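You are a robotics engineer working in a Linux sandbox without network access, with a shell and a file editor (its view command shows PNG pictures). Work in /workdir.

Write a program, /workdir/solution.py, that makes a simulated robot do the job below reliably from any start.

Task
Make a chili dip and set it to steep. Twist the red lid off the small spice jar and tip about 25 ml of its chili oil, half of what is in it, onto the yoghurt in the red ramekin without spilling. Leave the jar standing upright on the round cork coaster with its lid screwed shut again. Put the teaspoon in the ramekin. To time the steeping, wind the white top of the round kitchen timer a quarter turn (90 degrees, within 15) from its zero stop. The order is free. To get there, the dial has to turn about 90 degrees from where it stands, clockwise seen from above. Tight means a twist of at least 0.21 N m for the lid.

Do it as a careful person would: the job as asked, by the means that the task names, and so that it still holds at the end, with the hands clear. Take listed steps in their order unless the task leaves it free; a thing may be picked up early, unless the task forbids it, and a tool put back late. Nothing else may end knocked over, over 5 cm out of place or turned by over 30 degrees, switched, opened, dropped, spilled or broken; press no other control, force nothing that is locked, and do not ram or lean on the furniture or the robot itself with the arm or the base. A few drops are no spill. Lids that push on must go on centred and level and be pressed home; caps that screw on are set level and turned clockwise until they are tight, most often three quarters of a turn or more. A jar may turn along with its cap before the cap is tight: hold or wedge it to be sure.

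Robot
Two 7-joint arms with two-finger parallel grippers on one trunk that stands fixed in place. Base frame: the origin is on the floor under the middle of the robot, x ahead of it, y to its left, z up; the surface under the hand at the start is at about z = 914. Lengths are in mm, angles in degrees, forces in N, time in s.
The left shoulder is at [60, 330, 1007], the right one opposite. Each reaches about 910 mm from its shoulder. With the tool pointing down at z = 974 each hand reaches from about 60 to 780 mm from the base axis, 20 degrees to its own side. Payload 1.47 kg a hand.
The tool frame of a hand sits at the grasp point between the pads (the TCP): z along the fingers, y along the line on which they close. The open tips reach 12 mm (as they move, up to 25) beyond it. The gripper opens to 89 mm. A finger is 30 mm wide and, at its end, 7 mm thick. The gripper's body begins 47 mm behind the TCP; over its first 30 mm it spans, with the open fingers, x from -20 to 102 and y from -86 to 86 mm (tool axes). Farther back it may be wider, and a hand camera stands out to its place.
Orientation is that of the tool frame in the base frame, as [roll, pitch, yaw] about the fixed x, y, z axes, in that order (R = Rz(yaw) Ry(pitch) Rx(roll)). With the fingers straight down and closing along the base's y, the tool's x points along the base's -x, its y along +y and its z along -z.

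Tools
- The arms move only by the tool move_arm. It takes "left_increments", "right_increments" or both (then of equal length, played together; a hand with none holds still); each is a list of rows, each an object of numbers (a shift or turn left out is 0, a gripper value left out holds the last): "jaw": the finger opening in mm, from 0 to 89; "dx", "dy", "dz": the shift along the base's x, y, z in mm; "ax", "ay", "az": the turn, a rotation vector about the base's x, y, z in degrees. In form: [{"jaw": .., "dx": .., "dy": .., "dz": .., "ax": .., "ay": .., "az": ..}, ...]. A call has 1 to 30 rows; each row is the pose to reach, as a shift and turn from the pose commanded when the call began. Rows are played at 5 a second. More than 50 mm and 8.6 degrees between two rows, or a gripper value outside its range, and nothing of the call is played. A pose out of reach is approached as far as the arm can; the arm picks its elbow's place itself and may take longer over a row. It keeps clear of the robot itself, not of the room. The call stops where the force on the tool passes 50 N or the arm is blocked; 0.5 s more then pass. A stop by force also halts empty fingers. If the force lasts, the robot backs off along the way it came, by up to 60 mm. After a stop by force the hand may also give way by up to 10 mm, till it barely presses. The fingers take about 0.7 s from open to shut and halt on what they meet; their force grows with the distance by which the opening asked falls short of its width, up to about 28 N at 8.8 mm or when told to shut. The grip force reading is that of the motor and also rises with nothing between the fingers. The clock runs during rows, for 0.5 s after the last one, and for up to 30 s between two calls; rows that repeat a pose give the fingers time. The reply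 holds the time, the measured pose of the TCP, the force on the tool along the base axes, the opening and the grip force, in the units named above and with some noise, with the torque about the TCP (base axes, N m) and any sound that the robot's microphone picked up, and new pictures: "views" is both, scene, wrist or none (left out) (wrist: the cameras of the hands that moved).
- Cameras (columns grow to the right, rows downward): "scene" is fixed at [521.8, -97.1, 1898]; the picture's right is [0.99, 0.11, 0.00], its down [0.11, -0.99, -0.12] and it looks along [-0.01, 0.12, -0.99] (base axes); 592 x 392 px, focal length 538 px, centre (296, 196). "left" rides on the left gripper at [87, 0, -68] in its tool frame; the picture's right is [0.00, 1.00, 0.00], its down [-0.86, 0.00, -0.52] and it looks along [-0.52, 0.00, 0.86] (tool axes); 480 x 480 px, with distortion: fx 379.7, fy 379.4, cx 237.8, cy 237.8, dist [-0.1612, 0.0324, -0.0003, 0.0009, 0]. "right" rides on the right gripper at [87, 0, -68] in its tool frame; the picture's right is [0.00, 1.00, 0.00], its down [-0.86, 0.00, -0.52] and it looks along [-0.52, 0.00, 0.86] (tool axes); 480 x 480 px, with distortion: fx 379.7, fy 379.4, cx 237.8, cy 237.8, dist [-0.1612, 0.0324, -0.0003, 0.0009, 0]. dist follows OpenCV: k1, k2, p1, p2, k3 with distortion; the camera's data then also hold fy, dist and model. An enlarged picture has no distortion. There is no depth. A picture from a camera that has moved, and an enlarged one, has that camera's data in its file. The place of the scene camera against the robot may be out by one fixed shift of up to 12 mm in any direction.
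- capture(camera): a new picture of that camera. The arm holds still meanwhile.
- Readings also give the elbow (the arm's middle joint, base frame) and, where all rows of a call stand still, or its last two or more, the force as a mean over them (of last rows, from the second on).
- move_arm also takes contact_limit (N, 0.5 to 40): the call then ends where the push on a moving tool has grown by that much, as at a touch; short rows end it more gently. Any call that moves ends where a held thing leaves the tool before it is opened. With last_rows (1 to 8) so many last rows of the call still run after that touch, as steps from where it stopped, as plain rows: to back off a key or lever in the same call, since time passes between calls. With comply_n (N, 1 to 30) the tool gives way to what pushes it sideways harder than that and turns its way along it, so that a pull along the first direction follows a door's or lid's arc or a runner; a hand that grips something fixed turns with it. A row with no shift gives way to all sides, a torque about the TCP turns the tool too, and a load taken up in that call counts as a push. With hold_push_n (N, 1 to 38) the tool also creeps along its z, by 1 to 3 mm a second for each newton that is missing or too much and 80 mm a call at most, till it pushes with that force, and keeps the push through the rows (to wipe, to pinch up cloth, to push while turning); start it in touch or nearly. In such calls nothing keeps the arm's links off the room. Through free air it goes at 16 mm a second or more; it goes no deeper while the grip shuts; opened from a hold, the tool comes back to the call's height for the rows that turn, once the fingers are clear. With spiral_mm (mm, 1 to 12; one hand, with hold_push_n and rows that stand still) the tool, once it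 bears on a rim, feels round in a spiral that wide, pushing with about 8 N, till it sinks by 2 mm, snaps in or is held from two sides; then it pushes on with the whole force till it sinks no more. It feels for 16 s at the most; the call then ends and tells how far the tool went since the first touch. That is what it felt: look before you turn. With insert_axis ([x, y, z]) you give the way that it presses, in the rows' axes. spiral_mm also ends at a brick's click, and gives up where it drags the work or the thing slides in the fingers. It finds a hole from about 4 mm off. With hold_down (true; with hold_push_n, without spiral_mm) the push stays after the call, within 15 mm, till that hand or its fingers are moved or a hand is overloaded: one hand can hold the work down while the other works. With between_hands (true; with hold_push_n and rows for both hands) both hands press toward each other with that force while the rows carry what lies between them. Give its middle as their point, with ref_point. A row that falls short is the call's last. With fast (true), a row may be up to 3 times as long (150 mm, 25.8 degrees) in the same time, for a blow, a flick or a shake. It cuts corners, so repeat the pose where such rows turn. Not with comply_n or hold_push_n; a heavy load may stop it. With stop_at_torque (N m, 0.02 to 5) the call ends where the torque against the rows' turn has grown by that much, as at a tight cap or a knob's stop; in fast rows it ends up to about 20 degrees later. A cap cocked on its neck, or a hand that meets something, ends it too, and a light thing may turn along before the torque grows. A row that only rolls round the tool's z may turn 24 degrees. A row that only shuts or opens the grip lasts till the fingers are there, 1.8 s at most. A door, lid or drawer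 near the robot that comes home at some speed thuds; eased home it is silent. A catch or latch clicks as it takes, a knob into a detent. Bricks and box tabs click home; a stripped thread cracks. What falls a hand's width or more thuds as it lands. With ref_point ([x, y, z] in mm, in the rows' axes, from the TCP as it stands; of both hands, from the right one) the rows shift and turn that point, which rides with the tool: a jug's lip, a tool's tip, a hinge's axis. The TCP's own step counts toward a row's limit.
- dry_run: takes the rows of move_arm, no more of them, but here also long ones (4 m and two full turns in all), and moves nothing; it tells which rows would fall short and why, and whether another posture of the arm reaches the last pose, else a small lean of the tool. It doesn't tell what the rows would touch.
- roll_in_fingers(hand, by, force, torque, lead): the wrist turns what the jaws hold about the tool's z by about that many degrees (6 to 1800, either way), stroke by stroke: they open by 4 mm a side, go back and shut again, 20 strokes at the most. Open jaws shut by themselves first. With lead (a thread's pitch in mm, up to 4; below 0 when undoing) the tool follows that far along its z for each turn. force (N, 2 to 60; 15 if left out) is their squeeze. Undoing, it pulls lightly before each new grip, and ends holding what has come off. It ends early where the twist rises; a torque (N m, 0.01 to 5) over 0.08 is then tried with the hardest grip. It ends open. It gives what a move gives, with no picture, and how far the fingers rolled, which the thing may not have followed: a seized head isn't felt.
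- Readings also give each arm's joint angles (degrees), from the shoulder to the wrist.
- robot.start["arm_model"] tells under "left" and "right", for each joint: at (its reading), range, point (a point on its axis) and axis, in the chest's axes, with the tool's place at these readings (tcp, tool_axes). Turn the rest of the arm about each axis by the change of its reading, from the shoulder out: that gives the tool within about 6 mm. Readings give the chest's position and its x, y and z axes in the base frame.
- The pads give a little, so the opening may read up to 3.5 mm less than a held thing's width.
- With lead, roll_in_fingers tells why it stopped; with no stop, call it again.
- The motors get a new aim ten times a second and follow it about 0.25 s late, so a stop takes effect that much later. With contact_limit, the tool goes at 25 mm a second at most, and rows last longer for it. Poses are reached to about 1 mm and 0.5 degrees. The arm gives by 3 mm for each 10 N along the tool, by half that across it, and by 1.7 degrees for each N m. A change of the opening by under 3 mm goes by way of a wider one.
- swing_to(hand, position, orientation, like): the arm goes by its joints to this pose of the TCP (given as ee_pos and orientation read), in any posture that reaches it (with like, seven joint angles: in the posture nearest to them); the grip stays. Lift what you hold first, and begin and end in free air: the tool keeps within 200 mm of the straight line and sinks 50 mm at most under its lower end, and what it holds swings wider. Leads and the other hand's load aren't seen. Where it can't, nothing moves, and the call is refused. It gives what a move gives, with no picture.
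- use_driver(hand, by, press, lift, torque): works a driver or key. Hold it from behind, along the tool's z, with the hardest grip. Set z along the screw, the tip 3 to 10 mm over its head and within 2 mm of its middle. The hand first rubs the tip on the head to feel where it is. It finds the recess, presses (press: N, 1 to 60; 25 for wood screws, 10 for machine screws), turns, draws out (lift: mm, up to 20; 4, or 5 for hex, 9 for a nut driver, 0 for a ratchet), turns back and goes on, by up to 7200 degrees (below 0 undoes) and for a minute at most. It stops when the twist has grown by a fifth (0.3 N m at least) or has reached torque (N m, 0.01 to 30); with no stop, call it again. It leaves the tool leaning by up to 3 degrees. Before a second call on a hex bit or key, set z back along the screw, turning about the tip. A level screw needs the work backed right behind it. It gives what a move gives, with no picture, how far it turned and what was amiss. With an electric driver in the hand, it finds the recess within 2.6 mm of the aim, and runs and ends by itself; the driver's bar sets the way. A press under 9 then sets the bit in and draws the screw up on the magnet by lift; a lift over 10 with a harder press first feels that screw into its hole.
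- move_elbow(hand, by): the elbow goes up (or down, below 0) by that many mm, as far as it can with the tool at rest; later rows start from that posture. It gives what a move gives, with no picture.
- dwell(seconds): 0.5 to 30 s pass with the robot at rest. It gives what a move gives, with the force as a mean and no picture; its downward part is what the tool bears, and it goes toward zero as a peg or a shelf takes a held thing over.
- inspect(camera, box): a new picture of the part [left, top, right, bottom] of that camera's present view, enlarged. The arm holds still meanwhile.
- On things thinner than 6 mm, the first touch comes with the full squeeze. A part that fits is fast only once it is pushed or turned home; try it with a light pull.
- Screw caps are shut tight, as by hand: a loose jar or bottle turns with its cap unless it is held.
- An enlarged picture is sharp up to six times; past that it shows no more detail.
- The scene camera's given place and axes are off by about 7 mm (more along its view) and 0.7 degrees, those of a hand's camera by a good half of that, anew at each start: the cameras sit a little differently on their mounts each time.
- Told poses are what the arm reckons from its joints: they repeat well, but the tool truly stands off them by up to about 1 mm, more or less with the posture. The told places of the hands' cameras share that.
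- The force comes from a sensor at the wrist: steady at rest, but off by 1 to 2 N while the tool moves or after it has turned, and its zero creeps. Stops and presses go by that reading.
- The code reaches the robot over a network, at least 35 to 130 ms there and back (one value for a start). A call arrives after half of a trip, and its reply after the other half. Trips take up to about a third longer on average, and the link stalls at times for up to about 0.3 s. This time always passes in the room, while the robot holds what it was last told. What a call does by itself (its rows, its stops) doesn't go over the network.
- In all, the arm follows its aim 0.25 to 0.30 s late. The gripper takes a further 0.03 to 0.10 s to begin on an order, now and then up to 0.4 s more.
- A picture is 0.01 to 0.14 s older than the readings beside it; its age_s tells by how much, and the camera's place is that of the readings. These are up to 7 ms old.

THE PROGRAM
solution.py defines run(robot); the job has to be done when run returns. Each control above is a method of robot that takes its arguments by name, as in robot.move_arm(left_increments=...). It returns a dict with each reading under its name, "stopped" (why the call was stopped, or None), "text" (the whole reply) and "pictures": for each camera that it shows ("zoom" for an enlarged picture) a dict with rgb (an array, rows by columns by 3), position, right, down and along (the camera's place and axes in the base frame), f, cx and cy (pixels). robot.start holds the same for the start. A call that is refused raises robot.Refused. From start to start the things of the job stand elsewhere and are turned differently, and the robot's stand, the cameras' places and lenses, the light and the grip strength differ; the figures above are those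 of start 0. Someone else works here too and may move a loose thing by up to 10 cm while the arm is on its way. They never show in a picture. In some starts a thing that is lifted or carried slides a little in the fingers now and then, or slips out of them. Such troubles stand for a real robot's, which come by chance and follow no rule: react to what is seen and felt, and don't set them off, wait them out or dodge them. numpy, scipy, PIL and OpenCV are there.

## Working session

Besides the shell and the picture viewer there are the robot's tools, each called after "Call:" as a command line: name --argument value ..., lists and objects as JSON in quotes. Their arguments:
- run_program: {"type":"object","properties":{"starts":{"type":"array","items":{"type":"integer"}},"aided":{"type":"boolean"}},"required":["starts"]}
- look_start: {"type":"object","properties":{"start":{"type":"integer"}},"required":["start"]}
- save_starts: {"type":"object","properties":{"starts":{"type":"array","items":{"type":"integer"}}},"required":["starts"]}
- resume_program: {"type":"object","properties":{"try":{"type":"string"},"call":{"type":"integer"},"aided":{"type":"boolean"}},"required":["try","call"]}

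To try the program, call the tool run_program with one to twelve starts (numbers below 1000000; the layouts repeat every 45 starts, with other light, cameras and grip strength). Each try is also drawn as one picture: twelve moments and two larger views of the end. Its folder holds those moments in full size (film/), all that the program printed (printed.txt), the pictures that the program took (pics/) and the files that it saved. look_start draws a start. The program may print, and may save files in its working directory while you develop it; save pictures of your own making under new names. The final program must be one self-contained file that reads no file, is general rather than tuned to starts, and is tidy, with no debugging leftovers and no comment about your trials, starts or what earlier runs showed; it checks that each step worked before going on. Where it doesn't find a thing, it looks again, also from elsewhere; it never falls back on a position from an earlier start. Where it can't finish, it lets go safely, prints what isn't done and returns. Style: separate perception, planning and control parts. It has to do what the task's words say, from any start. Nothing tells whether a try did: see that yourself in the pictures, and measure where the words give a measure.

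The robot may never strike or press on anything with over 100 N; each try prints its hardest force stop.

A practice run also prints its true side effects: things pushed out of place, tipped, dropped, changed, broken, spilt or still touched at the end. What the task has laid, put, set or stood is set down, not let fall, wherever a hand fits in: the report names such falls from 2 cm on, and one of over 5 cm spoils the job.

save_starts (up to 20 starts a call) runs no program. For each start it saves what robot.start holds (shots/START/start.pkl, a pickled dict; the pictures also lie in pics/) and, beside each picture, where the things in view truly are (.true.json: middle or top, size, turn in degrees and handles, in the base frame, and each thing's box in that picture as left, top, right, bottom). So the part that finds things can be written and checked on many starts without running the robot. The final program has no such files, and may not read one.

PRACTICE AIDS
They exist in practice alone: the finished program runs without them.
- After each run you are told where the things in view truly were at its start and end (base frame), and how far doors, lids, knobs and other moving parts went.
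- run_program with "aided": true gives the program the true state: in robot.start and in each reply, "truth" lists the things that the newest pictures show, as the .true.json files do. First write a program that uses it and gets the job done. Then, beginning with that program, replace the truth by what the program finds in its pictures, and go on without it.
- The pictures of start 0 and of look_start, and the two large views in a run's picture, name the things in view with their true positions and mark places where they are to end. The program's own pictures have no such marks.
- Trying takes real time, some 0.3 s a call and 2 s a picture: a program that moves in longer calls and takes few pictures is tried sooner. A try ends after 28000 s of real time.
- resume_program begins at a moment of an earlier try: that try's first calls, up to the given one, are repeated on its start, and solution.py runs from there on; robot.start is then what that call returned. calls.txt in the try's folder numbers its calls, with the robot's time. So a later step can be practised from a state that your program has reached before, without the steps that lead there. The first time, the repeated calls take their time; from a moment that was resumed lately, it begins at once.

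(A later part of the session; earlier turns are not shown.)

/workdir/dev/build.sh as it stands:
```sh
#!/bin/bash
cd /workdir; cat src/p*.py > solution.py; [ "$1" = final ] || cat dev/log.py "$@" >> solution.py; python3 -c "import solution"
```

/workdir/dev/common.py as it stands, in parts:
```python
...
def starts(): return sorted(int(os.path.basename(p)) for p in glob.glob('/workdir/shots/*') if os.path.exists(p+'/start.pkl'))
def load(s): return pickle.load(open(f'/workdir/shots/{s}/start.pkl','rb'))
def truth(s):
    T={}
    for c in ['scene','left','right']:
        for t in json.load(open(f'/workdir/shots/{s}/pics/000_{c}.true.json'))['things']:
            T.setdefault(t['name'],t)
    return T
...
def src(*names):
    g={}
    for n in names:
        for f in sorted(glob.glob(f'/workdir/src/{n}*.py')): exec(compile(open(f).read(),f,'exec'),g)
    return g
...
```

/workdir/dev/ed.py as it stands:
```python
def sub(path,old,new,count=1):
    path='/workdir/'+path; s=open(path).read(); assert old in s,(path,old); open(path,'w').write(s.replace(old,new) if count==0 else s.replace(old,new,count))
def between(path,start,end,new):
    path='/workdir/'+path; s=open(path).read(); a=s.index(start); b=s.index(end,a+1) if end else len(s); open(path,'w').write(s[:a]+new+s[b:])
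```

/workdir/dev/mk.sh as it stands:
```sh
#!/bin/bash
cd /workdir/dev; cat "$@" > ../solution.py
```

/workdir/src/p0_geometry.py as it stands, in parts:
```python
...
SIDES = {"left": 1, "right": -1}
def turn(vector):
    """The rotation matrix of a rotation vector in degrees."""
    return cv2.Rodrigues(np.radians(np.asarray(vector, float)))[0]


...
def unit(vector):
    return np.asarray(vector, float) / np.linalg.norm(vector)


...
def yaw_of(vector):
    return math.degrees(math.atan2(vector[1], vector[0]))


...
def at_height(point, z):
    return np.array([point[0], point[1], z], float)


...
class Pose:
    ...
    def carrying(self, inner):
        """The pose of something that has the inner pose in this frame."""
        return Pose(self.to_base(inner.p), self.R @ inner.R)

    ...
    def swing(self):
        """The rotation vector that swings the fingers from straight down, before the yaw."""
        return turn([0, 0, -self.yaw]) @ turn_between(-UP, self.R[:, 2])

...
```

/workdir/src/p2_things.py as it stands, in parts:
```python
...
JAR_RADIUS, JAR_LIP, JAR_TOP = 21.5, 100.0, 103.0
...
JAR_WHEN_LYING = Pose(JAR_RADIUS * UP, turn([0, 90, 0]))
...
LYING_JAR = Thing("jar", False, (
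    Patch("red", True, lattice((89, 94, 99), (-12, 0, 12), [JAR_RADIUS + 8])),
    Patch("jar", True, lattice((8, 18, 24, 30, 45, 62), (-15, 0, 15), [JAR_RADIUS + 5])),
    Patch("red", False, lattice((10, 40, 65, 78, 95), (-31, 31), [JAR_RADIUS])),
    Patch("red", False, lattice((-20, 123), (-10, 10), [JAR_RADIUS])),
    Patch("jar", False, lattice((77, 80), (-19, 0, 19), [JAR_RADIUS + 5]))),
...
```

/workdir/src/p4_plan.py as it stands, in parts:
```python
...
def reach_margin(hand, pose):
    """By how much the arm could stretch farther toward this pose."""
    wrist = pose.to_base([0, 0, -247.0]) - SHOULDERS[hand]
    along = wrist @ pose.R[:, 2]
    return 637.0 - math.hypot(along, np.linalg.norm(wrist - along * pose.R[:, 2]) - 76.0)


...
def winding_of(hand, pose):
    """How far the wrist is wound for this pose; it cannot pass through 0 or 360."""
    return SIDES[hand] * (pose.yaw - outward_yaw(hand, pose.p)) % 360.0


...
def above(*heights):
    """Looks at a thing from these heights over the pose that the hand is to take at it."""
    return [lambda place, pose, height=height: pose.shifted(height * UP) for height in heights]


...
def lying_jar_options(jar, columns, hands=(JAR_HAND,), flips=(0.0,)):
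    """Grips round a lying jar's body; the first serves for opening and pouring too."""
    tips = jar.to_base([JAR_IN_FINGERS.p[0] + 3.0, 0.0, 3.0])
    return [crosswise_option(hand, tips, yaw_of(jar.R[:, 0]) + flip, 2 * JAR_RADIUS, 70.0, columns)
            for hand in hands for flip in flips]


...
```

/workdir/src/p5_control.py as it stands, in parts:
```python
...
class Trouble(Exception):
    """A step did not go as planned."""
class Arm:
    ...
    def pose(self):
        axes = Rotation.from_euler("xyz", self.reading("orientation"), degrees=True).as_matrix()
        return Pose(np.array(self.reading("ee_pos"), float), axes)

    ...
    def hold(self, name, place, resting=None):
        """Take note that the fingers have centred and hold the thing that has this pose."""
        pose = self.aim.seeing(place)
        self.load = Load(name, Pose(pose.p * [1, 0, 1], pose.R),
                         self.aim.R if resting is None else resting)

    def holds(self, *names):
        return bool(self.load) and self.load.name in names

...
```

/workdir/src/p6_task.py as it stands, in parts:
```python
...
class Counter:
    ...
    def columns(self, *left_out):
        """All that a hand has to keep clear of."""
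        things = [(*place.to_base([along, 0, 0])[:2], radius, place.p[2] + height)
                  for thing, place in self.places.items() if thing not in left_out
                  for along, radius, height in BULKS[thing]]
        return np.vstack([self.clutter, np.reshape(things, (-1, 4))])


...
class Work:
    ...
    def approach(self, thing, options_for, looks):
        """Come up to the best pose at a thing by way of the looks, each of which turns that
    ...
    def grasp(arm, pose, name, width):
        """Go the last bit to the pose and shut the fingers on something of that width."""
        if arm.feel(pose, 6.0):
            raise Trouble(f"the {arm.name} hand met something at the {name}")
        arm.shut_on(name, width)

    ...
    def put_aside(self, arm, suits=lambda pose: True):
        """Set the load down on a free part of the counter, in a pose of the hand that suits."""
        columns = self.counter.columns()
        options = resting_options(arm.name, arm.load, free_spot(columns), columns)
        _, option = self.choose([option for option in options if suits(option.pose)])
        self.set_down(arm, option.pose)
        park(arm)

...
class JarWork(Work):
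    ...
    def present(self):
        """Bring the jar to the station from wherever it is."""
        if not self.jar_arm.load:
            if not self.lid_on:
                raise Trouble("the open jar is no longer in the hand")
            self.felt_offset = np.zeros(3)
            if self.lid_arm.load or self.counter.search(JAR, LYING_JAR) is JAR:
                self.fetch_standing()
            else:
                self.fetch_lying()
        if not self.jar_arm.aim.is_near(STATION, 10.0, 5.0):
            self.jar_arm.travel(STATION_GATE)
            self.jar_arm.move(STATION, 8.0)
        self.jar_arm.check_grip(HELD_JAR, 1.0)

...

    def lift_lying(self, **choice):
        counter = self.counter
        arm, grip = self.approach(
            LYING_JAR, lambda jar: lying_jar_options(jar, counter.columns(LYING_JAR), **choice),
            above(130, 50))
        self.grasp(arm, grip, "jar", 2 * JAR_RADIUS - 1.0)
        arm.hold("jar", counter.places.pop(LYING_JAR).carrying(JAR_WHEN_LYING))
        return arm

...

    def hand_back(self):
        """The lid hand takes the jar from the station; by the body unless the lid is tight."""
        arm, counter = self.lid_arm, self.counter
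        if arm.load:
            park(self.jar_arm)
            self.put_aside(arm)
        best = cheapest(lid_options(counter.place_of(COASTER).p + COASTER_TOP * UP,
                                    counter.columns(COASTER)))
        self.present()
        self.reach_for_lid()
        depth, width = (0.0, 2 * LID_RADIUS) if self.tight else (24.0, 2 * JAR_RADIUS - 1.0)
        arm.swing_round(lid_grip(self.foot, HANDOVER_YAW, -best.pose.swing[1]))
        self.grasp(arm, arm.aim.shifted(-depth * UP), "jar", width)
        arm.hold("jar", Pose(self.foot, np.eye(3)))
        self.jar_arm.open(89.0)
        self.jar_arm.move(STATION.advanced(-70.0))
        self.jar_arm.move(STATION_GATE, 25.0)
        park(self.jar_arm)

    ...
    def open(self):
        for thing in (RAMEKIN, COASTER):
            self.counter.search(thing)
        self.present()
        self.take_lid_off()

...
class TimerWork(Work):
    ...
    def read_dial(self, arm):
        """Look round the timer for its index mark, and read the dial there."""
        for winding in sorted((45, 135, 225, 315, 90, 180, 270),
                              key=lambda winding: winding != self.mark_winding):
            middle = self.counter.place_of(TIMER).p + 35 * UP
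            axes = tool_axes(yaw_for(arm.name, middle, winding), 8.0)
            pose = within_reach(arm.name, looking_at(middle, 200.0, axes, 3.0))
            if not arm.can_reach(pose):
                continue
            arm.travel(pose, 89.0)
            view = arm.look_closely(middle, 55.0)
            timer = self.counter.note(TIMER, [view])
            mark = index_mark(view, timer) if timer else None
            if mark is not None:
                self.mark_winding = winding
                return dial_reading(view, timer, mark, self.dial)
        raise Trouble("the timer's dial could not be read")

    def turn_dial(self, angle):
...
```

```bash
cd /workdir && python3 - <<'EOF'
import sys; sys.path.insert(0,'/workdir/dev')
from ed import *
f='src/p6_task.py'
between(f,'    def lift_lying','    def hand_back','''    def lift_lying(self, name, **choice):
        counter = self.counter
        arm, grip = self.approach(
            LYING_JAR, lambda jar: lying_jar_options(jar, counter.columns(LYING_JAR), **choice),
            above(130, 50))
        self.grasp(arm, grip, "jar", 2 * JAR_RADIUS - 1.0)
        arm.hold(name, counter.places.pop(LYING_JAR).carrying(JAR_WHEN_LYING))
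        return arm

    def fetch_lying(self):
        """A jar that lies awkwardly for the jar hand is first laid down another way."""
        counter = self.counter
        option, = lying_jar_options(counter.places[LYING_JAR], counter.columns(LYING_JAR))
        if option.cost > 100.0 or np.linalg.norm(option.pose.swing) > 1.2:
            self.lay_handily(self.lift_lying("lying jar", hands=SIDES, flips=(0.0, 180.0)))
        self.lift_lying("jar")

    def lay_handily(self, arm):
        """Lay the jar down with its lid pointing to the right."""
        self.put_aside(arm, lambda pose: pose.carrying(arm.load.pose).R[1, 2] < -0.7)

''')
sub(f,'''        """Bring the jar to the station from wherever it is."""
''','''        """Bring the jar to the station from wherever it is."""
        for arm in self.rig.arms.values():
            if arm.holds("lying jar"):
                self.lay_handily(arm)
''')
sub(f,'''        raise Trouble("the timer's dial could not be read")
''','''        print("The dial could not be read; its turn is reckoned from the wrist's.")
        return self.dial
''')
EOF
dev/build.sh; ls shots | tr '\n' ' '; cat dev/common.py | cut -c1-200; python3 -c "
import json,glob
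print(json.load(open(glob.glob('/workdir/shots/43/*/*scene*.true.json')[0] if glob.glob('/workdir/shots/43/*/*scene*.true.json') else glob.glob('/workdir/shots/43/*scene*.true.json')[0])))" | cut -c1-1500
```

```text
0 1 10 11 12 13 133 14 15 16 17 178 18 19 20 21 22 23 24 25 26 27 28 29 3 30 31 32 33 34 35 36 37 38 39 4 40 41 42 43 44 45 46 48 49 5 50 51 52 53 54 55 56 57 58 59 6 60 61 62 63 64 65 66 67 68 69 7 70 71 72 73 74 75 8 88 9 import pickle, json, glob, os, numpy as np, cv2
def starts(): return sorted(int(os.path.basename(p)) for p in glob.glob('/workdir/shots/*') if os.path.exists(p+'/start.pkl'))
def load(s): return pickle.load(open(f'/workdir/shots/{s}/start.pkl','rb'))
def truth(s):
    T={}
    for c in ['scene','left','right']:
        for t in json.load(open(f'/workdir/shots/{s}/pics/000_{c}.true.json'))['things']:
            T.setdefault(t['name'],t)
    return T
def sheet(ims,cols,path):
    h=max(i.shape[0] for i in ims); w=max(i.shape[1] for i in ims)
    rows=(len(ims)+cols-1)//cols
    o=np.zeros((rows*h,cols*w,3),np.uint8)
    for k,i in enumerate(ims):
        if i.ndim==2: i=np.dstack([i]*3)
        o[k//cols*h:k//cols*h+i.shape[0],k%cols*w:k%cols*w+i.shape[1]]=i
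    cv2.imwrite(path,o[:,:,::-1])
def lab(im,t):
    im=np.ascontiguousarray(im).copy(); cv2.putText(im,str(t),(4,18),0,0.6,(0,0,0),3);cv2.putText(im,str(t),(4,18),0,0.6,(255,255,0),1); return im
def lp(path):
    path=path.replace('.png','')
    p=json.load(open(path+'.json'))
    for k in ['position','right','down','along','dist']:
        if k in p: p[k]=np.array(p[k],float)
    p['rgb']=np.ascontiguousarray(cv2.imread(path+'.png')[:,:,::-1]); return p
def src(*names):
    g={}
    for n in names:
        for f in sorted(glob.glob(f'/workdir/src/{n}*.py')): exec(compile(open(f).read(),f,'exec'),g)
    return g
def runviews(run,G,mounts=None):
    V=[]
    for f in sorted(glob.glob(run+'/pics/*.png')):
        cam=f.split('_')[-1][:-4]
        v=G['View'](lp(f),cam,None if mounts is None else mounts.get(cam)); v.file=f; V.append(v)
    return V
{'time_s': 0.0, 'things': [{'name': 'spice jar', 'centre': [272.0, 175.0, 935.0], 'size': [43.0, 43.0, 100.0], 'yaw': 94.0, 'tilt': 90, 'foot_top_z': [908.0, 961.0], 'box': [320, 158, 346, 193]}, {'name': 'ramekin', 'centre': [412.0, -25.0, 937.0], 'size': [90.0, 88.0, 46.0], 'yaw': -164.0, 'tilt': 0, 'foot_top_z': [914.0, 960.0], 'box': [255, 234, 293, 273]}, {'name': 'coaster', 'centre': [693.0, 150.0, 917.0], 'size': [100.0, 100.0, 6.0], 'yaw': -14.0, 'tilt': 0, 'foot_top_z': [914.0, 920.0], 'box': [359, 327, 402, 373]}, {'name': 'teaspoon', 'centre': [455.0, -191.0, 921.0], 'size': [140.0, 29.0, 14.0], 'yaw': 54.0, 'tilt': 0, 'foot_top_z': [914.0, 928.0], 'handles': [[444.0, -207.0, 921.0]], 'box': [186, 281, 240, 306]}, {'name': 'dial', 'centre': [420.0, 318.0, 962.0], 'moves': 'turns', 'axis': [0.0, 0.0, -1.0], 'pivot': [420.0, 318.0, 953.0], 'now': 0.0, 'shut_open': [0.0, 355.0], 'box': [397, 202, 425, 229]}, {'name': 'lid',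 'centre': [316.0, 178.0, 935.0], 'size': [39.0, 39.0, 18.0], 'yaw': 94.0, 'tilt': 90, 'foot_top_z': [911.0, 958.0], 'box': [333, 188, 350, 200]}, {'name': 'kitchen timer', 'centre': [420.0, 318.0, 931.0], 'size': [62.0, 62.0, 34.0], 'yaw': 61.0, 'tilt': 0, 'foot_top_z': [914.0, 948.0], 'box': [394, 210, 416, 231]}, {'name': 'grass leaves', 'centre': [596.0, 408.0, 1092.0], 'moves': 'turns', 'axis': [0.31, -0.95, 0.0], 'pivot': [703.0, 453.0, 1067.0], 'now': 1.4, 'shut_open': [-85.0, 70.0], 'box': [409, 225, 555, 319]}, {'name': 'grass leaves', 'cen
```

```bash
cd /workdir/dev && cat > t13.py <<'EOF'
from common import *
G=src('p0','p1','p2','p3','p4'); globals().update({k:v for k,v in G.items() if not k.startswith('__')})
seen=set()
for s in starts():
    T=truth(s)
    if 'spice jar' in T and 'lid' in T and T['spice jar']['tilt']>45:
        c=np.array(T['spice jar']['centre']); d=unit(at_height(np.array(T['lid']['centre'])-c,0))
        jar=Pose(at_height(c-50*d,914),turn([0,0,yaw_of(d)]))
        o,=lying_jar_options(jar,np.zeros((0,4)))
        print(s,s%45,c,round(yaw_of(d)),'cost',round(o.cost),'swing',o.pose.swing.round(1),'w',round(winding_of('right',o.pose)),'m',round(reach_margin('right',o.pose)))
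EOF
python3 t13.py
```

```text
43 43 [272. 175. 935.] 4 cost 0 swing [0. 0. 0.] w 64 m 133
88 43 [272. 175. 935.] 4 cost 0 swing [0. 0. 0.] w 64 m 133
133 43 [272. 175. 935.] 4 cost 0 swing [0. 0. 0.] w 64 m 133
178 43 [272. 175. 935.] 4 cost 0 swing [0. 0. 0.] w 64 m 133
```

Call:
run_program --starts '[3,10,6,43,13,20]' --aided true

```text
start 3: the program ran to its end; ended at 455 s after 252 calls; force stops 0; side effects: none; picture: runs/019_start3/film.png
truly, at the start (base frame, mm): spice jar middle [368.0, 165.0, 964.0], turned -6.0 degrees; ramekin middle [325.0, 58.0, 937.0], turned 10.0 degrees; coaster middle [691.0, 110.0, 917.0], turned -107.0 degrees; teaspoon middle [366.0, -201.0, 921.0], turned 88.0 degrees; dial middle [518.0, 309.0, 962.0], turned to 0.0 degrees (shut 0.0, open 355.0); lid middle [368.0, 165.0, 1008.0], turned -6.0 degrees; grass leaves middle [596.0, 358.0, 1092.0], turned to 1.4 degrees (shut -85.0, open 70.0); kitchen timer middle [518.0, 309.0, 931.0], turned 51.0 degrees; grass leaves middle [598.0, 439.0, 1108.0], turned to 0.8 degrees (shut -85.0, open 70.0); grass leaves middle [621.0, 431.0, 1154.0], turned to 0.8 degrees (shut -85.0, open 70.0); grass leaves middle [644.0, 327.0, 1073.0], turned to 0.3 degrees (shut -85.0, open 70.0); grass leaves middle [655.0, 400.0, 1160.0], turned to 0.0 degrees (shut -85.0, open 70.0); grass leaves middle [675.0, 370.0, 1157.0], turned to 0.0 degrees (shut -85.0, open 70.0); succulent middle [600.0, -320.0, 966.0], turned 20.0 degrees; top peninsula stack drawer middle [440.0, -10.0, 771.0], slid to 0.0 (shut 0.0, open 380.0); grass leaves middle [674.0, 464.0, 1125.0], turned to 0.0 degrees (shut -85.0, open 70.0)
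truly, at the end (base frame, mm): spice jar middle [691.0, 108.0, 970.0], turned 84.0 degrees; ramekin middle [325.0, 58.0, 937.0], turned 10.0 degrees; coaster middle [691.0, 110.0, 917.0], turned -107.0 degrees; teaspoon middle [333.0, 28.0, 956.0], turned 104.0 degrees; dial middle [533.0, 315.0, 962.0], turned to 0.1 degrees (shut 0.0, open 355.0); grass leaves middle [599.0, 433.0, 1106.0], turned to 1.6 degrees (shut -85.0, open 70.0); grass leaves middle [622.0, 425.0, 1153.0], turned to 1.6 degrees (shut -85.0, open 70.0); grass leaves middle [601.0, 351.0, 1091.0], turned to 2.3 degrees (shut -85.0, open 70.0); grass leaves middle [658.0, 395.0, 1160.0], turned to 0.5 degrees (shut -85.0, open 70.0); grass leaves middle [679.0, 367.0, 1157.0], turned to 0.5 degrees (shut -85.0, open 70.0); kitchen timer middle [533.0, 315.0, 931.0], turned 66.0 degrees; grass leaves middle [650.0, 322.0, 1072.0], turned to 1.3 degrees (shut -85.0, open 70.0); grass leaves middle [674.0, 461.0, 1125.0], turned to 0.5 degrees (shut -85.0, open 70.0); grass leaves middle [667.0, 486.0, 1104.0], turned to 0.6 degrees (shut -85.0, open 70.0); measuring jug middle [600.0, -530.0, 986.0], turned 100.0 degrees
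truly, parts that move: dial turns from 0 (shut) to 355 (open) degrees: 0 at the start, 0 to 0.1 on the way, 0.1 at the end; grass leaves turns from -85 (shut) to 70 (open) degrees: 1.4 at the start, 0 to 1.4 on the way, 0 at the end; grass leaves turns from -85 (shut) to 70 (open) degrees: 0.8 at the start, 0.8 to 0.8 on the way, 0.8 at the end; grass leaves turns from -85 (shut) to 70 (open) degrees: 0.3 at the start, 0 to 0.3 on the way, 0.3 at the end; top peninsula stack drawer slides from 0 (shut) to 380 (open) mm: 0 at the start, 0 to 0 on the way, 0 at the end; grass leaves turns from -85 (shut) to 70 (open) degrees: 0 at the start, 0 to 0 on the way, 0 at the end; grass leaves turns from -85 (shut) to 70 (open) degrees: 0.1 at the start, 0.1 to 0.2 on the way, 0.2 at the end; grass leaves turns from -85 (shut) to 70 (open) degrees: 0 at the start, 0 to 0.1 on the way, 0 at the end
Trouble: the left hand met something at the dial
Trouble: the left hand met something above the timer
Trouble: the left hand met something above the timer
Trouble: the left hand met something above the timer
Not done: winding the timer
sim time 455.3 calls 252 cpu 16

start 10: the program ran to its end; ended at 459 s after 239 calls; force stops 0; side effects: none; picture: runs/019_start10/film.png
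truly, at the start (base frame, mm): spice jar middle [433.0, 19.0, 964.0], turned -47.0 degrees; ramekin middle [457.0, -161.0, 937.0], turned -122.0 degrees; coaster middle [485.0, 235.0, 917.0], turned 142.0 degrees; teaspoon middle [625.0, -142.0, 921.0], turned -9.0 degrees; dial middle [347.0, 92.0, 962.0], turned to 0.0 degrees (shut 0.0, open 355.0); lid middle [433.0, 19.0, 1008.0], turned -47.0 degrees; kitchen timer middle [347.0, 92.0, 931.0], turned 146.0 degrees; grass leaves middle [596.0, 358.0, 1092.0], turned to 1.4 degrees (shut -85.0, open 70.0); grass leaves middle [644.0, 327.0, 1073.0], turned to 0.3 degrees (shut -85.0, open 70.0); grass leaves middle [621.0, 431.0, 1154.0], turned to 0.8 degrees (shut -85.0, open 70.0); grass leaves middle [675.0, 370.0, 1157.0], turned to 0.0 degrees (shut -85.0, open 70.0); grass leaves middle [598.0, 439.0, 1108.0], turned to 0.8 degrees (shut -85.0, open 70.0); grass leaves middle [655.0, 400.0, 1160.0], turned to 0.0 degrees (shut -85.0, open 70.0); succulent middle [600.0, -320.0, 966.0], turned 20.0 degrees; grass leaves middle [717.0, 327.0, 1084.0], turned to 0.1 degrees (shut -85.0, open 70.0); grass leaves middle [730.0, 333.0, 1124.0], turned to 0.2 degrees (shut -85.0, open 70.0)
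truly, at the end (base frame, mm): spice jar middle [485.0, 235.0, 970.0], turned -22.0 degrees; ramekin middle [457.0, -161.0, 937.0], turned -122.0 degrees; coaster middle [485.0, 235.0, 917.0], turned 142.0 degrees; teaspoon middle [435.0, -138.0, 956.0], turned -45.0 degrees; dial middle [347.0, 91.0, 962.0], turned to 92.3 degrees (shut 0.0, open 355.0); lid middle [485.0, 235.0, 1014.0], turned -3.0 degrees; grass leaves middle [598.0, 440.0, 1107.0], turned to 0.9 degrees (shut -85.0, open 70.0); grass leaves middle [621.0, 431.0, 1154.0], turned to 0.9 degrees (shut -85.0, open 70.0); grass leaves middle [593.0, 357.0, 1073.0], turned to 10.9 degrees (shut -85.0, open 70.0); grass leaves middle [655.0, 400.0, 1160.0], turned to 0.1 degrees (shut -85.0, open 70.0); grass leaves middle [675.0, 370.0, 1157.0], turned to 0.1 degrees (shut -85.0, open 70.0); grass leaves middle [644.0, 327.0, 1073.0], turned to 0.4 degrees (shut -85.0, open 70.0); grass leaves middle [674.0, 464.0, 1125.0], turned to 0.1 degrees (shut -85.0, open 70.0); grass leaves middle [668.0, 490.0, 1105.0], turned to 0.1 degrees (shut -85.0, open 70.0); measuring jug middle [600.0, -530.0, 986.0], turned 100.0 degrees; kitchen timer middle [347.0, 91.0, 931.0], turned 147.0 degrees
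truly, parts that move: dial turns from 0 (shut) to 355 (open) degrees: 0 at the start, 0 to 96 on the way, 92.3 at the end; grass leaves turns from -85 (shut) to 70 (open) degrees: 1.4 at the start, 0 to 11.1 on the way, 0.1 at the end; grass leaves turns from -85 (shut) to 70 (open) degrees: 0.3 at the start, 0 to 0.4 on the way, 0.4 at the end; grass leaves turns from -85 (shut) to 70 (open) degrees: 0.8 at the start, 0.8 to 0.9 on the way, 0.9 at the end; grass leaves turns from -85 (shut) to 70 (open) degrees: 0.1 at the start, 0.1 to 0.3 on the way, 0.2 at the end; grass leaves turns from -85 (shut) to 70 (open) degrees: 0 at the start, 0 to 0 on the way, 0 at the end; grass leaves turns from -85 (shut) to 70 (open) degrees: 0 at the start, 0 to 0.1 on the way, 0.1 at the end; grass leaves turns from -85 (shut) to 70 (open) degrees: 0.1 at the start, 0.1 to 0.1 on the way, 0.1 at the end
The chili dip is steeping.
sim time 458.6 calls 239 cpu 15

start 6: the program ran to its end; ended at 422 s after 219 calls; force stops 0; side effects: none; picture: runs/019_start6/film.png
truly, at the start (base frame, mm): spice jar middle [571.0, 193.0, 964.0], turned 109.0 degrees; ramekin middle [437.0, -209.0, 937.0], turned 139.0 degrees; coaster middle [456.0, -24.0, 917.0], turned 179.0 degrees; teaspoon middle [607.0, -74.0, 921.0], turned -167.0 degrees; dial middle [401.0, 255.0, 962.0], turned to 0.0 degrees (shut 0.0, open 355.0); lid middle [571.0, 193.0, 1008.0], turned 109.0 degrees; kitchen timer middle [401.0, 255.0, 931.0], turned 29.0 degrees; grass leaves middle [596.0, 358.0, 1092.0], turned to 1.4 degrees (shut -85.0, open 70.0); grass leaves middle [644.0, 327.0, 1073.0], turned to 0.3 degrees (shut -85.0, open 70.0); grass leaves middle [621.0,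 431.0, 1154.0], turned to 0.8 degrees (shut -85.0, open 70.0); grass leaves middle [598.0, 439.0, 1108.0], turned to 0.8 degrees (shut -85.0, open 70.0); succulent middle [600.0, -320.0, 966.0], turned 20.0 degrees; grass leaves middle [730.0, 333.0, 1124.0], turned to 0.2 degrees (shut -85.0, open 70.0); grass leaves middle [717.0, 327.0, 1084.0], turned to 0.1 degrees (shut -85.0, open 70.0); grass leaves middle [734.0, 339.0, 1118.0], turned to 0.0 degrees (shut -85.0, open 70.0)
truly, at the end (base frame, mm): spice jar middle [456.0, -24.0, 970.0], turned 74.0 degrees; ramekin middle [437.0, -209.0, 937.0], turned 139.0 degrees; coaster middle [456.0, -24.0, 917.0], turned 179.0 degrees; teaspoon middle [463.0, -223.0, 955.0], turned 174.0 degrees; dial middle [401.0, 254.0, 962.0], turned to 93.0 degrees (shut 0.0, open 355.0); grass leaves middle [598.0, 439.0, 1108.0], turned to 0.8 degrees (shut -85.0, open 70.0); grass leaves middle [596.0, 358.0, 1092.0], turned to 1.4 degrees (shut -85.0, open 70.0); grass leaves middle [621.0, 431.0, 1154.0], turned to 0.8 degrees (shut -85.0, open 70.0); kitchen timer middle [401.0, 254.0, 931.0], turned 28.0 degrees; grass leaves middle [644.0, 327.0, 1073.0], turned to 0.3 degrees (shut -85.0, open 70.0); measuring jug middle [600.0, -530.0, 986.0], turned 100.0 degrees
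truly, parts that move: dial turns from 0 (shut) to 355 (open) degrees: 0 at the start, 0 to 95.2 on the way, 93 at the end; grass leaves turns from -85 (shut) to 70 (open) degrees: 1.4 at the start, 0 to 1.4 on the way, 1.4 at the end; grass leaves turns from -85 (shut) to 70 (open) degrees: 0.3 at the start, 0 to 0.3 on the way, 0.3 at the end; grass leaves turns from -85 (shut) to 70 (open) degrees: 0.8 at the start, 0.8 to 0.8 on the way, 0.8 at the end; grass leaves turns from -85 (shut) to 70 (open) degrees: 0.2 at the start, 0.1 to 0.2 on the way, 0.1 at the end; grass leaves turns from -85 (shut) to 70 (open) degrees: 0 at the start, 0 to 0 on the way, 0 at the end; grass leaves turns from -85 (shut) to 70 (open) degrees: 0.1 at the start, 0.1 to 0.1 on the way, 0.1 at the end; grass leaves turns from -85 (shut) to 70 (open) degrees: 0 at the start, 0 to 0 on the way, 0 at the end
The chili dip is steeping.
sim time 421.5 calls 219 cpu 12

start 43: the program ran to its end; ended at 616 s after 343 calls; force stops 0; side effects: none; picture: runs/019_start43/film.png
truly, at the start (base frame, mm): spice jar middle [272.0, 175.0, 935.0], turned 94.0 degrees; ramekin middle [412.0, -25.0, 937.0], turned -164.0 degrees; coaster middle [693.0, 150.0, 917.0], turned -14.0 degrees; teaspoon middle [455.0, -191.0, 921.0], turned 54.0 degrees; dial middle [420.0, 318.0, 962.0], turned to 0.0 degrees (shut 0.0, open 355.0); lid middle [316.0, 178.0, 935.0], turned 94.0 degrees; kitchen timer middle [420.0, 318.0, 931.0], turned 61.0 degrees; grass leaves middle [596.0, 408.0, 1092.0], turned to 1.4 degrees (shut -85.0, open 70.0); grass leaves middle [621.0, 481.0, 1154.0], turned to 0.8 degrees (shut -85.0, open 70.0); grass leaves middle [598.0, 489.0,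 1108.0], turned to 0.8 degrees (shut -85.0, open 70.0); succulent middle [600.0, -270.0, 966.0], turned 20.0 degrees; top peninsula stack drawer middle [440.0, 40.0, 771.0], slid to 0.0 (shut 0.0, open 380.0); grass leaves middle [655.0, 450.0, 1160.0], turned to 0.0 degrees (shut -85.0, open 70.0); grass leaves middle [644.0, 377.0, 1073.0], turned to 0.3 degrees (shut -85.0, open 70.0); grass leaves middle [675.0, 420.0, 1157.0], turned to 0.0 degrees (shut -85.0, open 70.0)
truly, at the end (base frame, mm): spice jar middle [691.0, 149.0, 970.0], turned 73.0 degrees; ramekin middle [412.0, -25.0, 937.0], turned -164.0 degrees; coaster middle [693.0, 150.0, 917.0], turned -14.0 degrees; teaspoon middle [397.0, -52.0, 956.0], turned 58.0 degrees; dial middle [420.0, 318.0, 962.0], turned to 93.0 degrees (shut 0.0, open 355.0); kitchen timer middle [420.0, 318.0, 931.0], turned 59.0 degrees; grass leaves middle [596.0, 408.0, 1092.0], turned to 1.4 degrees (shut -85.0, open 70.0); grass leaves middle [598.0, 489.0, 1108.0], turned to 0.8 degrees (shut -85.0, open 70.0); grass leaves middle [621.0, 481.0, 1154.0], turned to 0.8 degrees (shut -85.0, open 70.0); grass leaves middle [655.0, 450.0, 1160.0], turned to 0.0 degrees (shut -85.0, open 70.0); grass leaves middle [644.0, 377.0, 1073.0], turned to 0.3 degrees (shut -85.0, open 70.0); grass leaves middle [675.0, 420.0, 1157.0], turned to 0.0 degrees (shut -85.0, open 70.0); measuring jug middle [600.0, -480.0, 986.0], turned 100.0 degrees; grass leaves middle [674.0, 514.0, 1125.0], turned to 0.0 degrees (shut -85.0, open 70.0); grass leaves middle [668.0, 540.0, 1105.0], turned to 0.0 degrees (shut -85.0, open 70.0)
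truly, parts that move: dial turns from 0 (shut) to 355 (open) degrees: 0 at the start, 0 to 95 on the way, 93 at the end; grass leaves turns from -85 (shut) to 70 (open) degrees: 1.4 at the start, 0 to 1.4 on the way, 0 at the end; grass leaves turns from -85 (shut) to 70 (open) degrees: 0.8 at the start, 0.8 to 0.8 on the way, 0.8 at the end; top peninsula stack drawer slides from 0 (shut) to 380 (open) mm: 0 at the start, 0 to 0 on the way, 0 at the end; grass leaves turns from -85 (shut) to 70 (open) degrees: 0.3 at the start, 0 to 0.3 on the way, 0 at the end; grass leaves turns from -85 (shut) to 70 (open) degrees: 0 at the start, 0 to 0 on the way, 0 at the end; grass leaves turns from -85 (shut) to 70 (open) degrees: 0.2 at the start, 0.1 to 0.2 on the way, 0.2 at the end; grass leaves turns from -85 (shut) to 70 (open) degrees: 0 at the start, 0 to 0.1 on the way, 0 at the end
Trouble: the ramekin is not where it was
Trouble: the left hand missed the lid
Trouble: the left hand missed the lid
Trouble: the left hand missed the lid
Trouble: the left hand missed the lid
Not done: screwing the lid on
sim time 616.1 calls 343 cpu 18

start 13: the program ran to its end; ended at 416 s after 223 calls; force stops 0; side effects: none; picture: runs/019_start13/film.png
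truly, at the start (base frame, mm): spice jar middle [307.0, -37.0, 964.0], turned -97.0 degrees; ramekin middle [431.0, 72.0, 937.0], turned -76.0 degrees; coaster middle [566.0, -4.0, 917.0], turned 24.0 degrees; teaspoon middle [716.0, -286.0, 921.0], turned 80.0 degrees; dial middle [304.0, 93.0, 962.0], turned to 0.0 degrees (shut 0.0, open 355.0); lid middle [307.0, -37.0, 1008.0], turned -97.0 degrees; kitchen timer middle [304.0, 93.0, 931.0], turned 30.0 degrees; succulent middle [600.0, -320.0, 966.0], turned 20.0 degrees; grass leaves middle [596.0, 358.0, 1092.0], turned to 1.4 degrees (shut -85.0, open 70.0); grass leaves middle [644.0, 327.0, 1073.0], turned to 0.3 degrees (shut -85.0, open 70.0)
truly, at the end (base frame, mm): spice jar middle [566.0, -4.0, 970.0], turned -68.0 degrees; ramekin middle [431.0, 72.0, 937.0], turned -76.0 degrees; coaster middle [566.0, -4.0, 917.0], turned 24.0 degrees; teaspoon middle [440.0, 41.0, 956.0], turned 105.0 degrees; dial middle [304.0, 92.0, 962.0], turned to 93.8 degrees (shut 0.0, open 355.0); grass leaves middle [596.0, 358.0, 1092.0], turned to 1.4 degrees (shut -85.0, open 70.0); grass leaves middle [644.0, 327.0, 1073.0], turned to 0.3 degrees (shut -85.0, open 70.0); kitchen timer middle [304.0, 92.0, 931.0], turned 30.0 degrees; measuring jug middle [600.0, -530.0, 986.0], turned 100.0 degrees
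truly, parts that move: dial turns from 0 (shut) to 355 (open) degrees: 0 at the start, 0 to 95.9 on the way, 93.8 at the end; grass leaves turns from -85 (shut) to 70 (open) degrees: 1.4 at the start, 0 to 1.4 on the way, 1.4 at the end; grass leaves turns from -85 (shut) to 70 (open) degrees: 0.3 at the start, 0 to 0.3 on the way, 0.3 at the end; grass leaves turns from -85 (shut) to 70 (open) degrees: 0.1 at the start, 0.1 to 0.2 on the way, 0.1 at the end; grass leaves turns from -85 (shut) to 70 (open) degrees: 0.8 at the start, 0.8 to 0.8 on the way, 0.8 at the end; grass leaves turns from -85 (shut) to 70 (open) degrees: 0.1 at the start, 0.1 to 0.1 on the way, 0.1 at the end; grass leaves turns from -85 (shut) to 70 (open) degrees: 0 at the start, 0 to 0 on the way, 0 at the end; grass leaves turns from -85 (shut) to 70 (open) degrees: 0 at the start, 0 to 0 on the way, 0 at the end
The chili dip is steeping.
sim time 416.0 calls 223 cpu 14

start 20: the program ran to its end; ended at 534 s after 276 calls; force stops 0; side effects: none; picture: runs/019_start20/film.png
truly, at the start (base frame, mm): spice jar middle [320.0, 165.0, 964.0], turned -51.0 degrees; ramekin middle [381.0, -36.0, 937.0], turned 146.0 degrees; coaster middle [786.0, 119.0, 917.0], turned 4.0 degrees; teaspoon middle [697.0, -152.0, 921.0], turned 86.0 degrees; dial middle [442.0, 297.0, 962.0], turned to 0.0 degrees (shut 0.0, open 355.0); lid middle [320.0, 165.0, 1008.0], turned -51.0 degrees; kitchen timer middle [442.0, 297.0, 931.0], turned -30.0 degrees; grass leaves middle [646.0, 358.0, 1092.0], turned to 1.4 degrees (shut -85.0, open 70.0); grass leaves middle [671.0, 431.0, 1154.0], turned to 0.8 degrees (shut -85.0, open 70.0); grass leaves middle [648.0, 439.0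, 1108.0], turned to 0.8 degrees (shut -85.0, open 70.0); grass leaves middle [694.0, 327.0, 1073.0], turned to 0.3 degrees (shut -85.0, open 70.0); grass leaves middle [705.0, 400.0, 1160.0], turned to 0.0 degrees (shut -85.0, open 70.0); grass leaves middle [725.0, 370.0, 1157.0], turned to 0.0 degrees (shut -85.0, open 70.0)
truly, at the end (base frame, mm): spice jar middle [786.0, 118.0, 970.0], turned 51.0 degrees; ramekin middle [381.0, -36.0, 937.0], turned 146.0 degrees; coaster middle [786.0, 118.0, 917.0], turned 4.0 degrees; teaspoon middle [400.0, -68.0, 957.0], turned 120.0 degrees; dial middle [442.0, 296.0, 962.0], turned to 94.8 degrees (shut 0.0, open 355.0); kitchen timer middle [442.0, 296.0, 931.0], turned -30.0 degrees; grass leaves middle [648.0, 439.0, 1108.0], turned to 0.8 degrees (shut -85.0, open 70.0); grass leaves middle [646.0, 358.0, 1092.0], turned to 1.4 degrees (shut -85.0, open 70.0); grass leaves middle [671.0, 431.0, 1154.0], turned to 0.8 degrees (shut -85.0, open 70.0); grass leaves middle [705.0, 400.0, 1160.0], turned to 0.0 degrees (shut -85.0, open 70.0)
truly, parts that move: dial turns from 0 (shut) to 355 (open) degrees: 0 at the start, 0 to 96.1 on the way, 94.8 at the end; grass leaves turns from -85 (shut) to 70 (open) degrees: 1.4 at the start, 0 to 1.4 on the way, 0 at the end; grass leaves turns from -85 (shut) to 70 (open) degrees: 0.8 at the start, 0.8 to 0.8 on the way, 0.8 at the end; grass leaves turns from -85 (shut) to 70 (open) degrees: 0.3 at the start, 0 to 0.3 on the way, 0 at the end; grass leaves turns from -85 (shut) to 70 (open) degrees: 0.2 at the start, 0.1 to 0.2 on the way, 0.2 at the end; grass leaves turns from -85 (shut) to 70 (open) degrees: 0 at the start, 0 to 0.1 on the way, 0 at the end; grass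 leaves turns from -85 (shut) to 70 (open) degrees: 0 at the start, 0 to 0 on the way, 0 at the end; top peninsula stack drawer slides from 0 (shut) to 380 (open) mm: 0 at the start, 0 to 0 on the way, 0 at the end
Trouble: the teaspoon slipped out of the right hand
The chili dip is steeping.
sim time 534.0 calls 276 cpu 16
```

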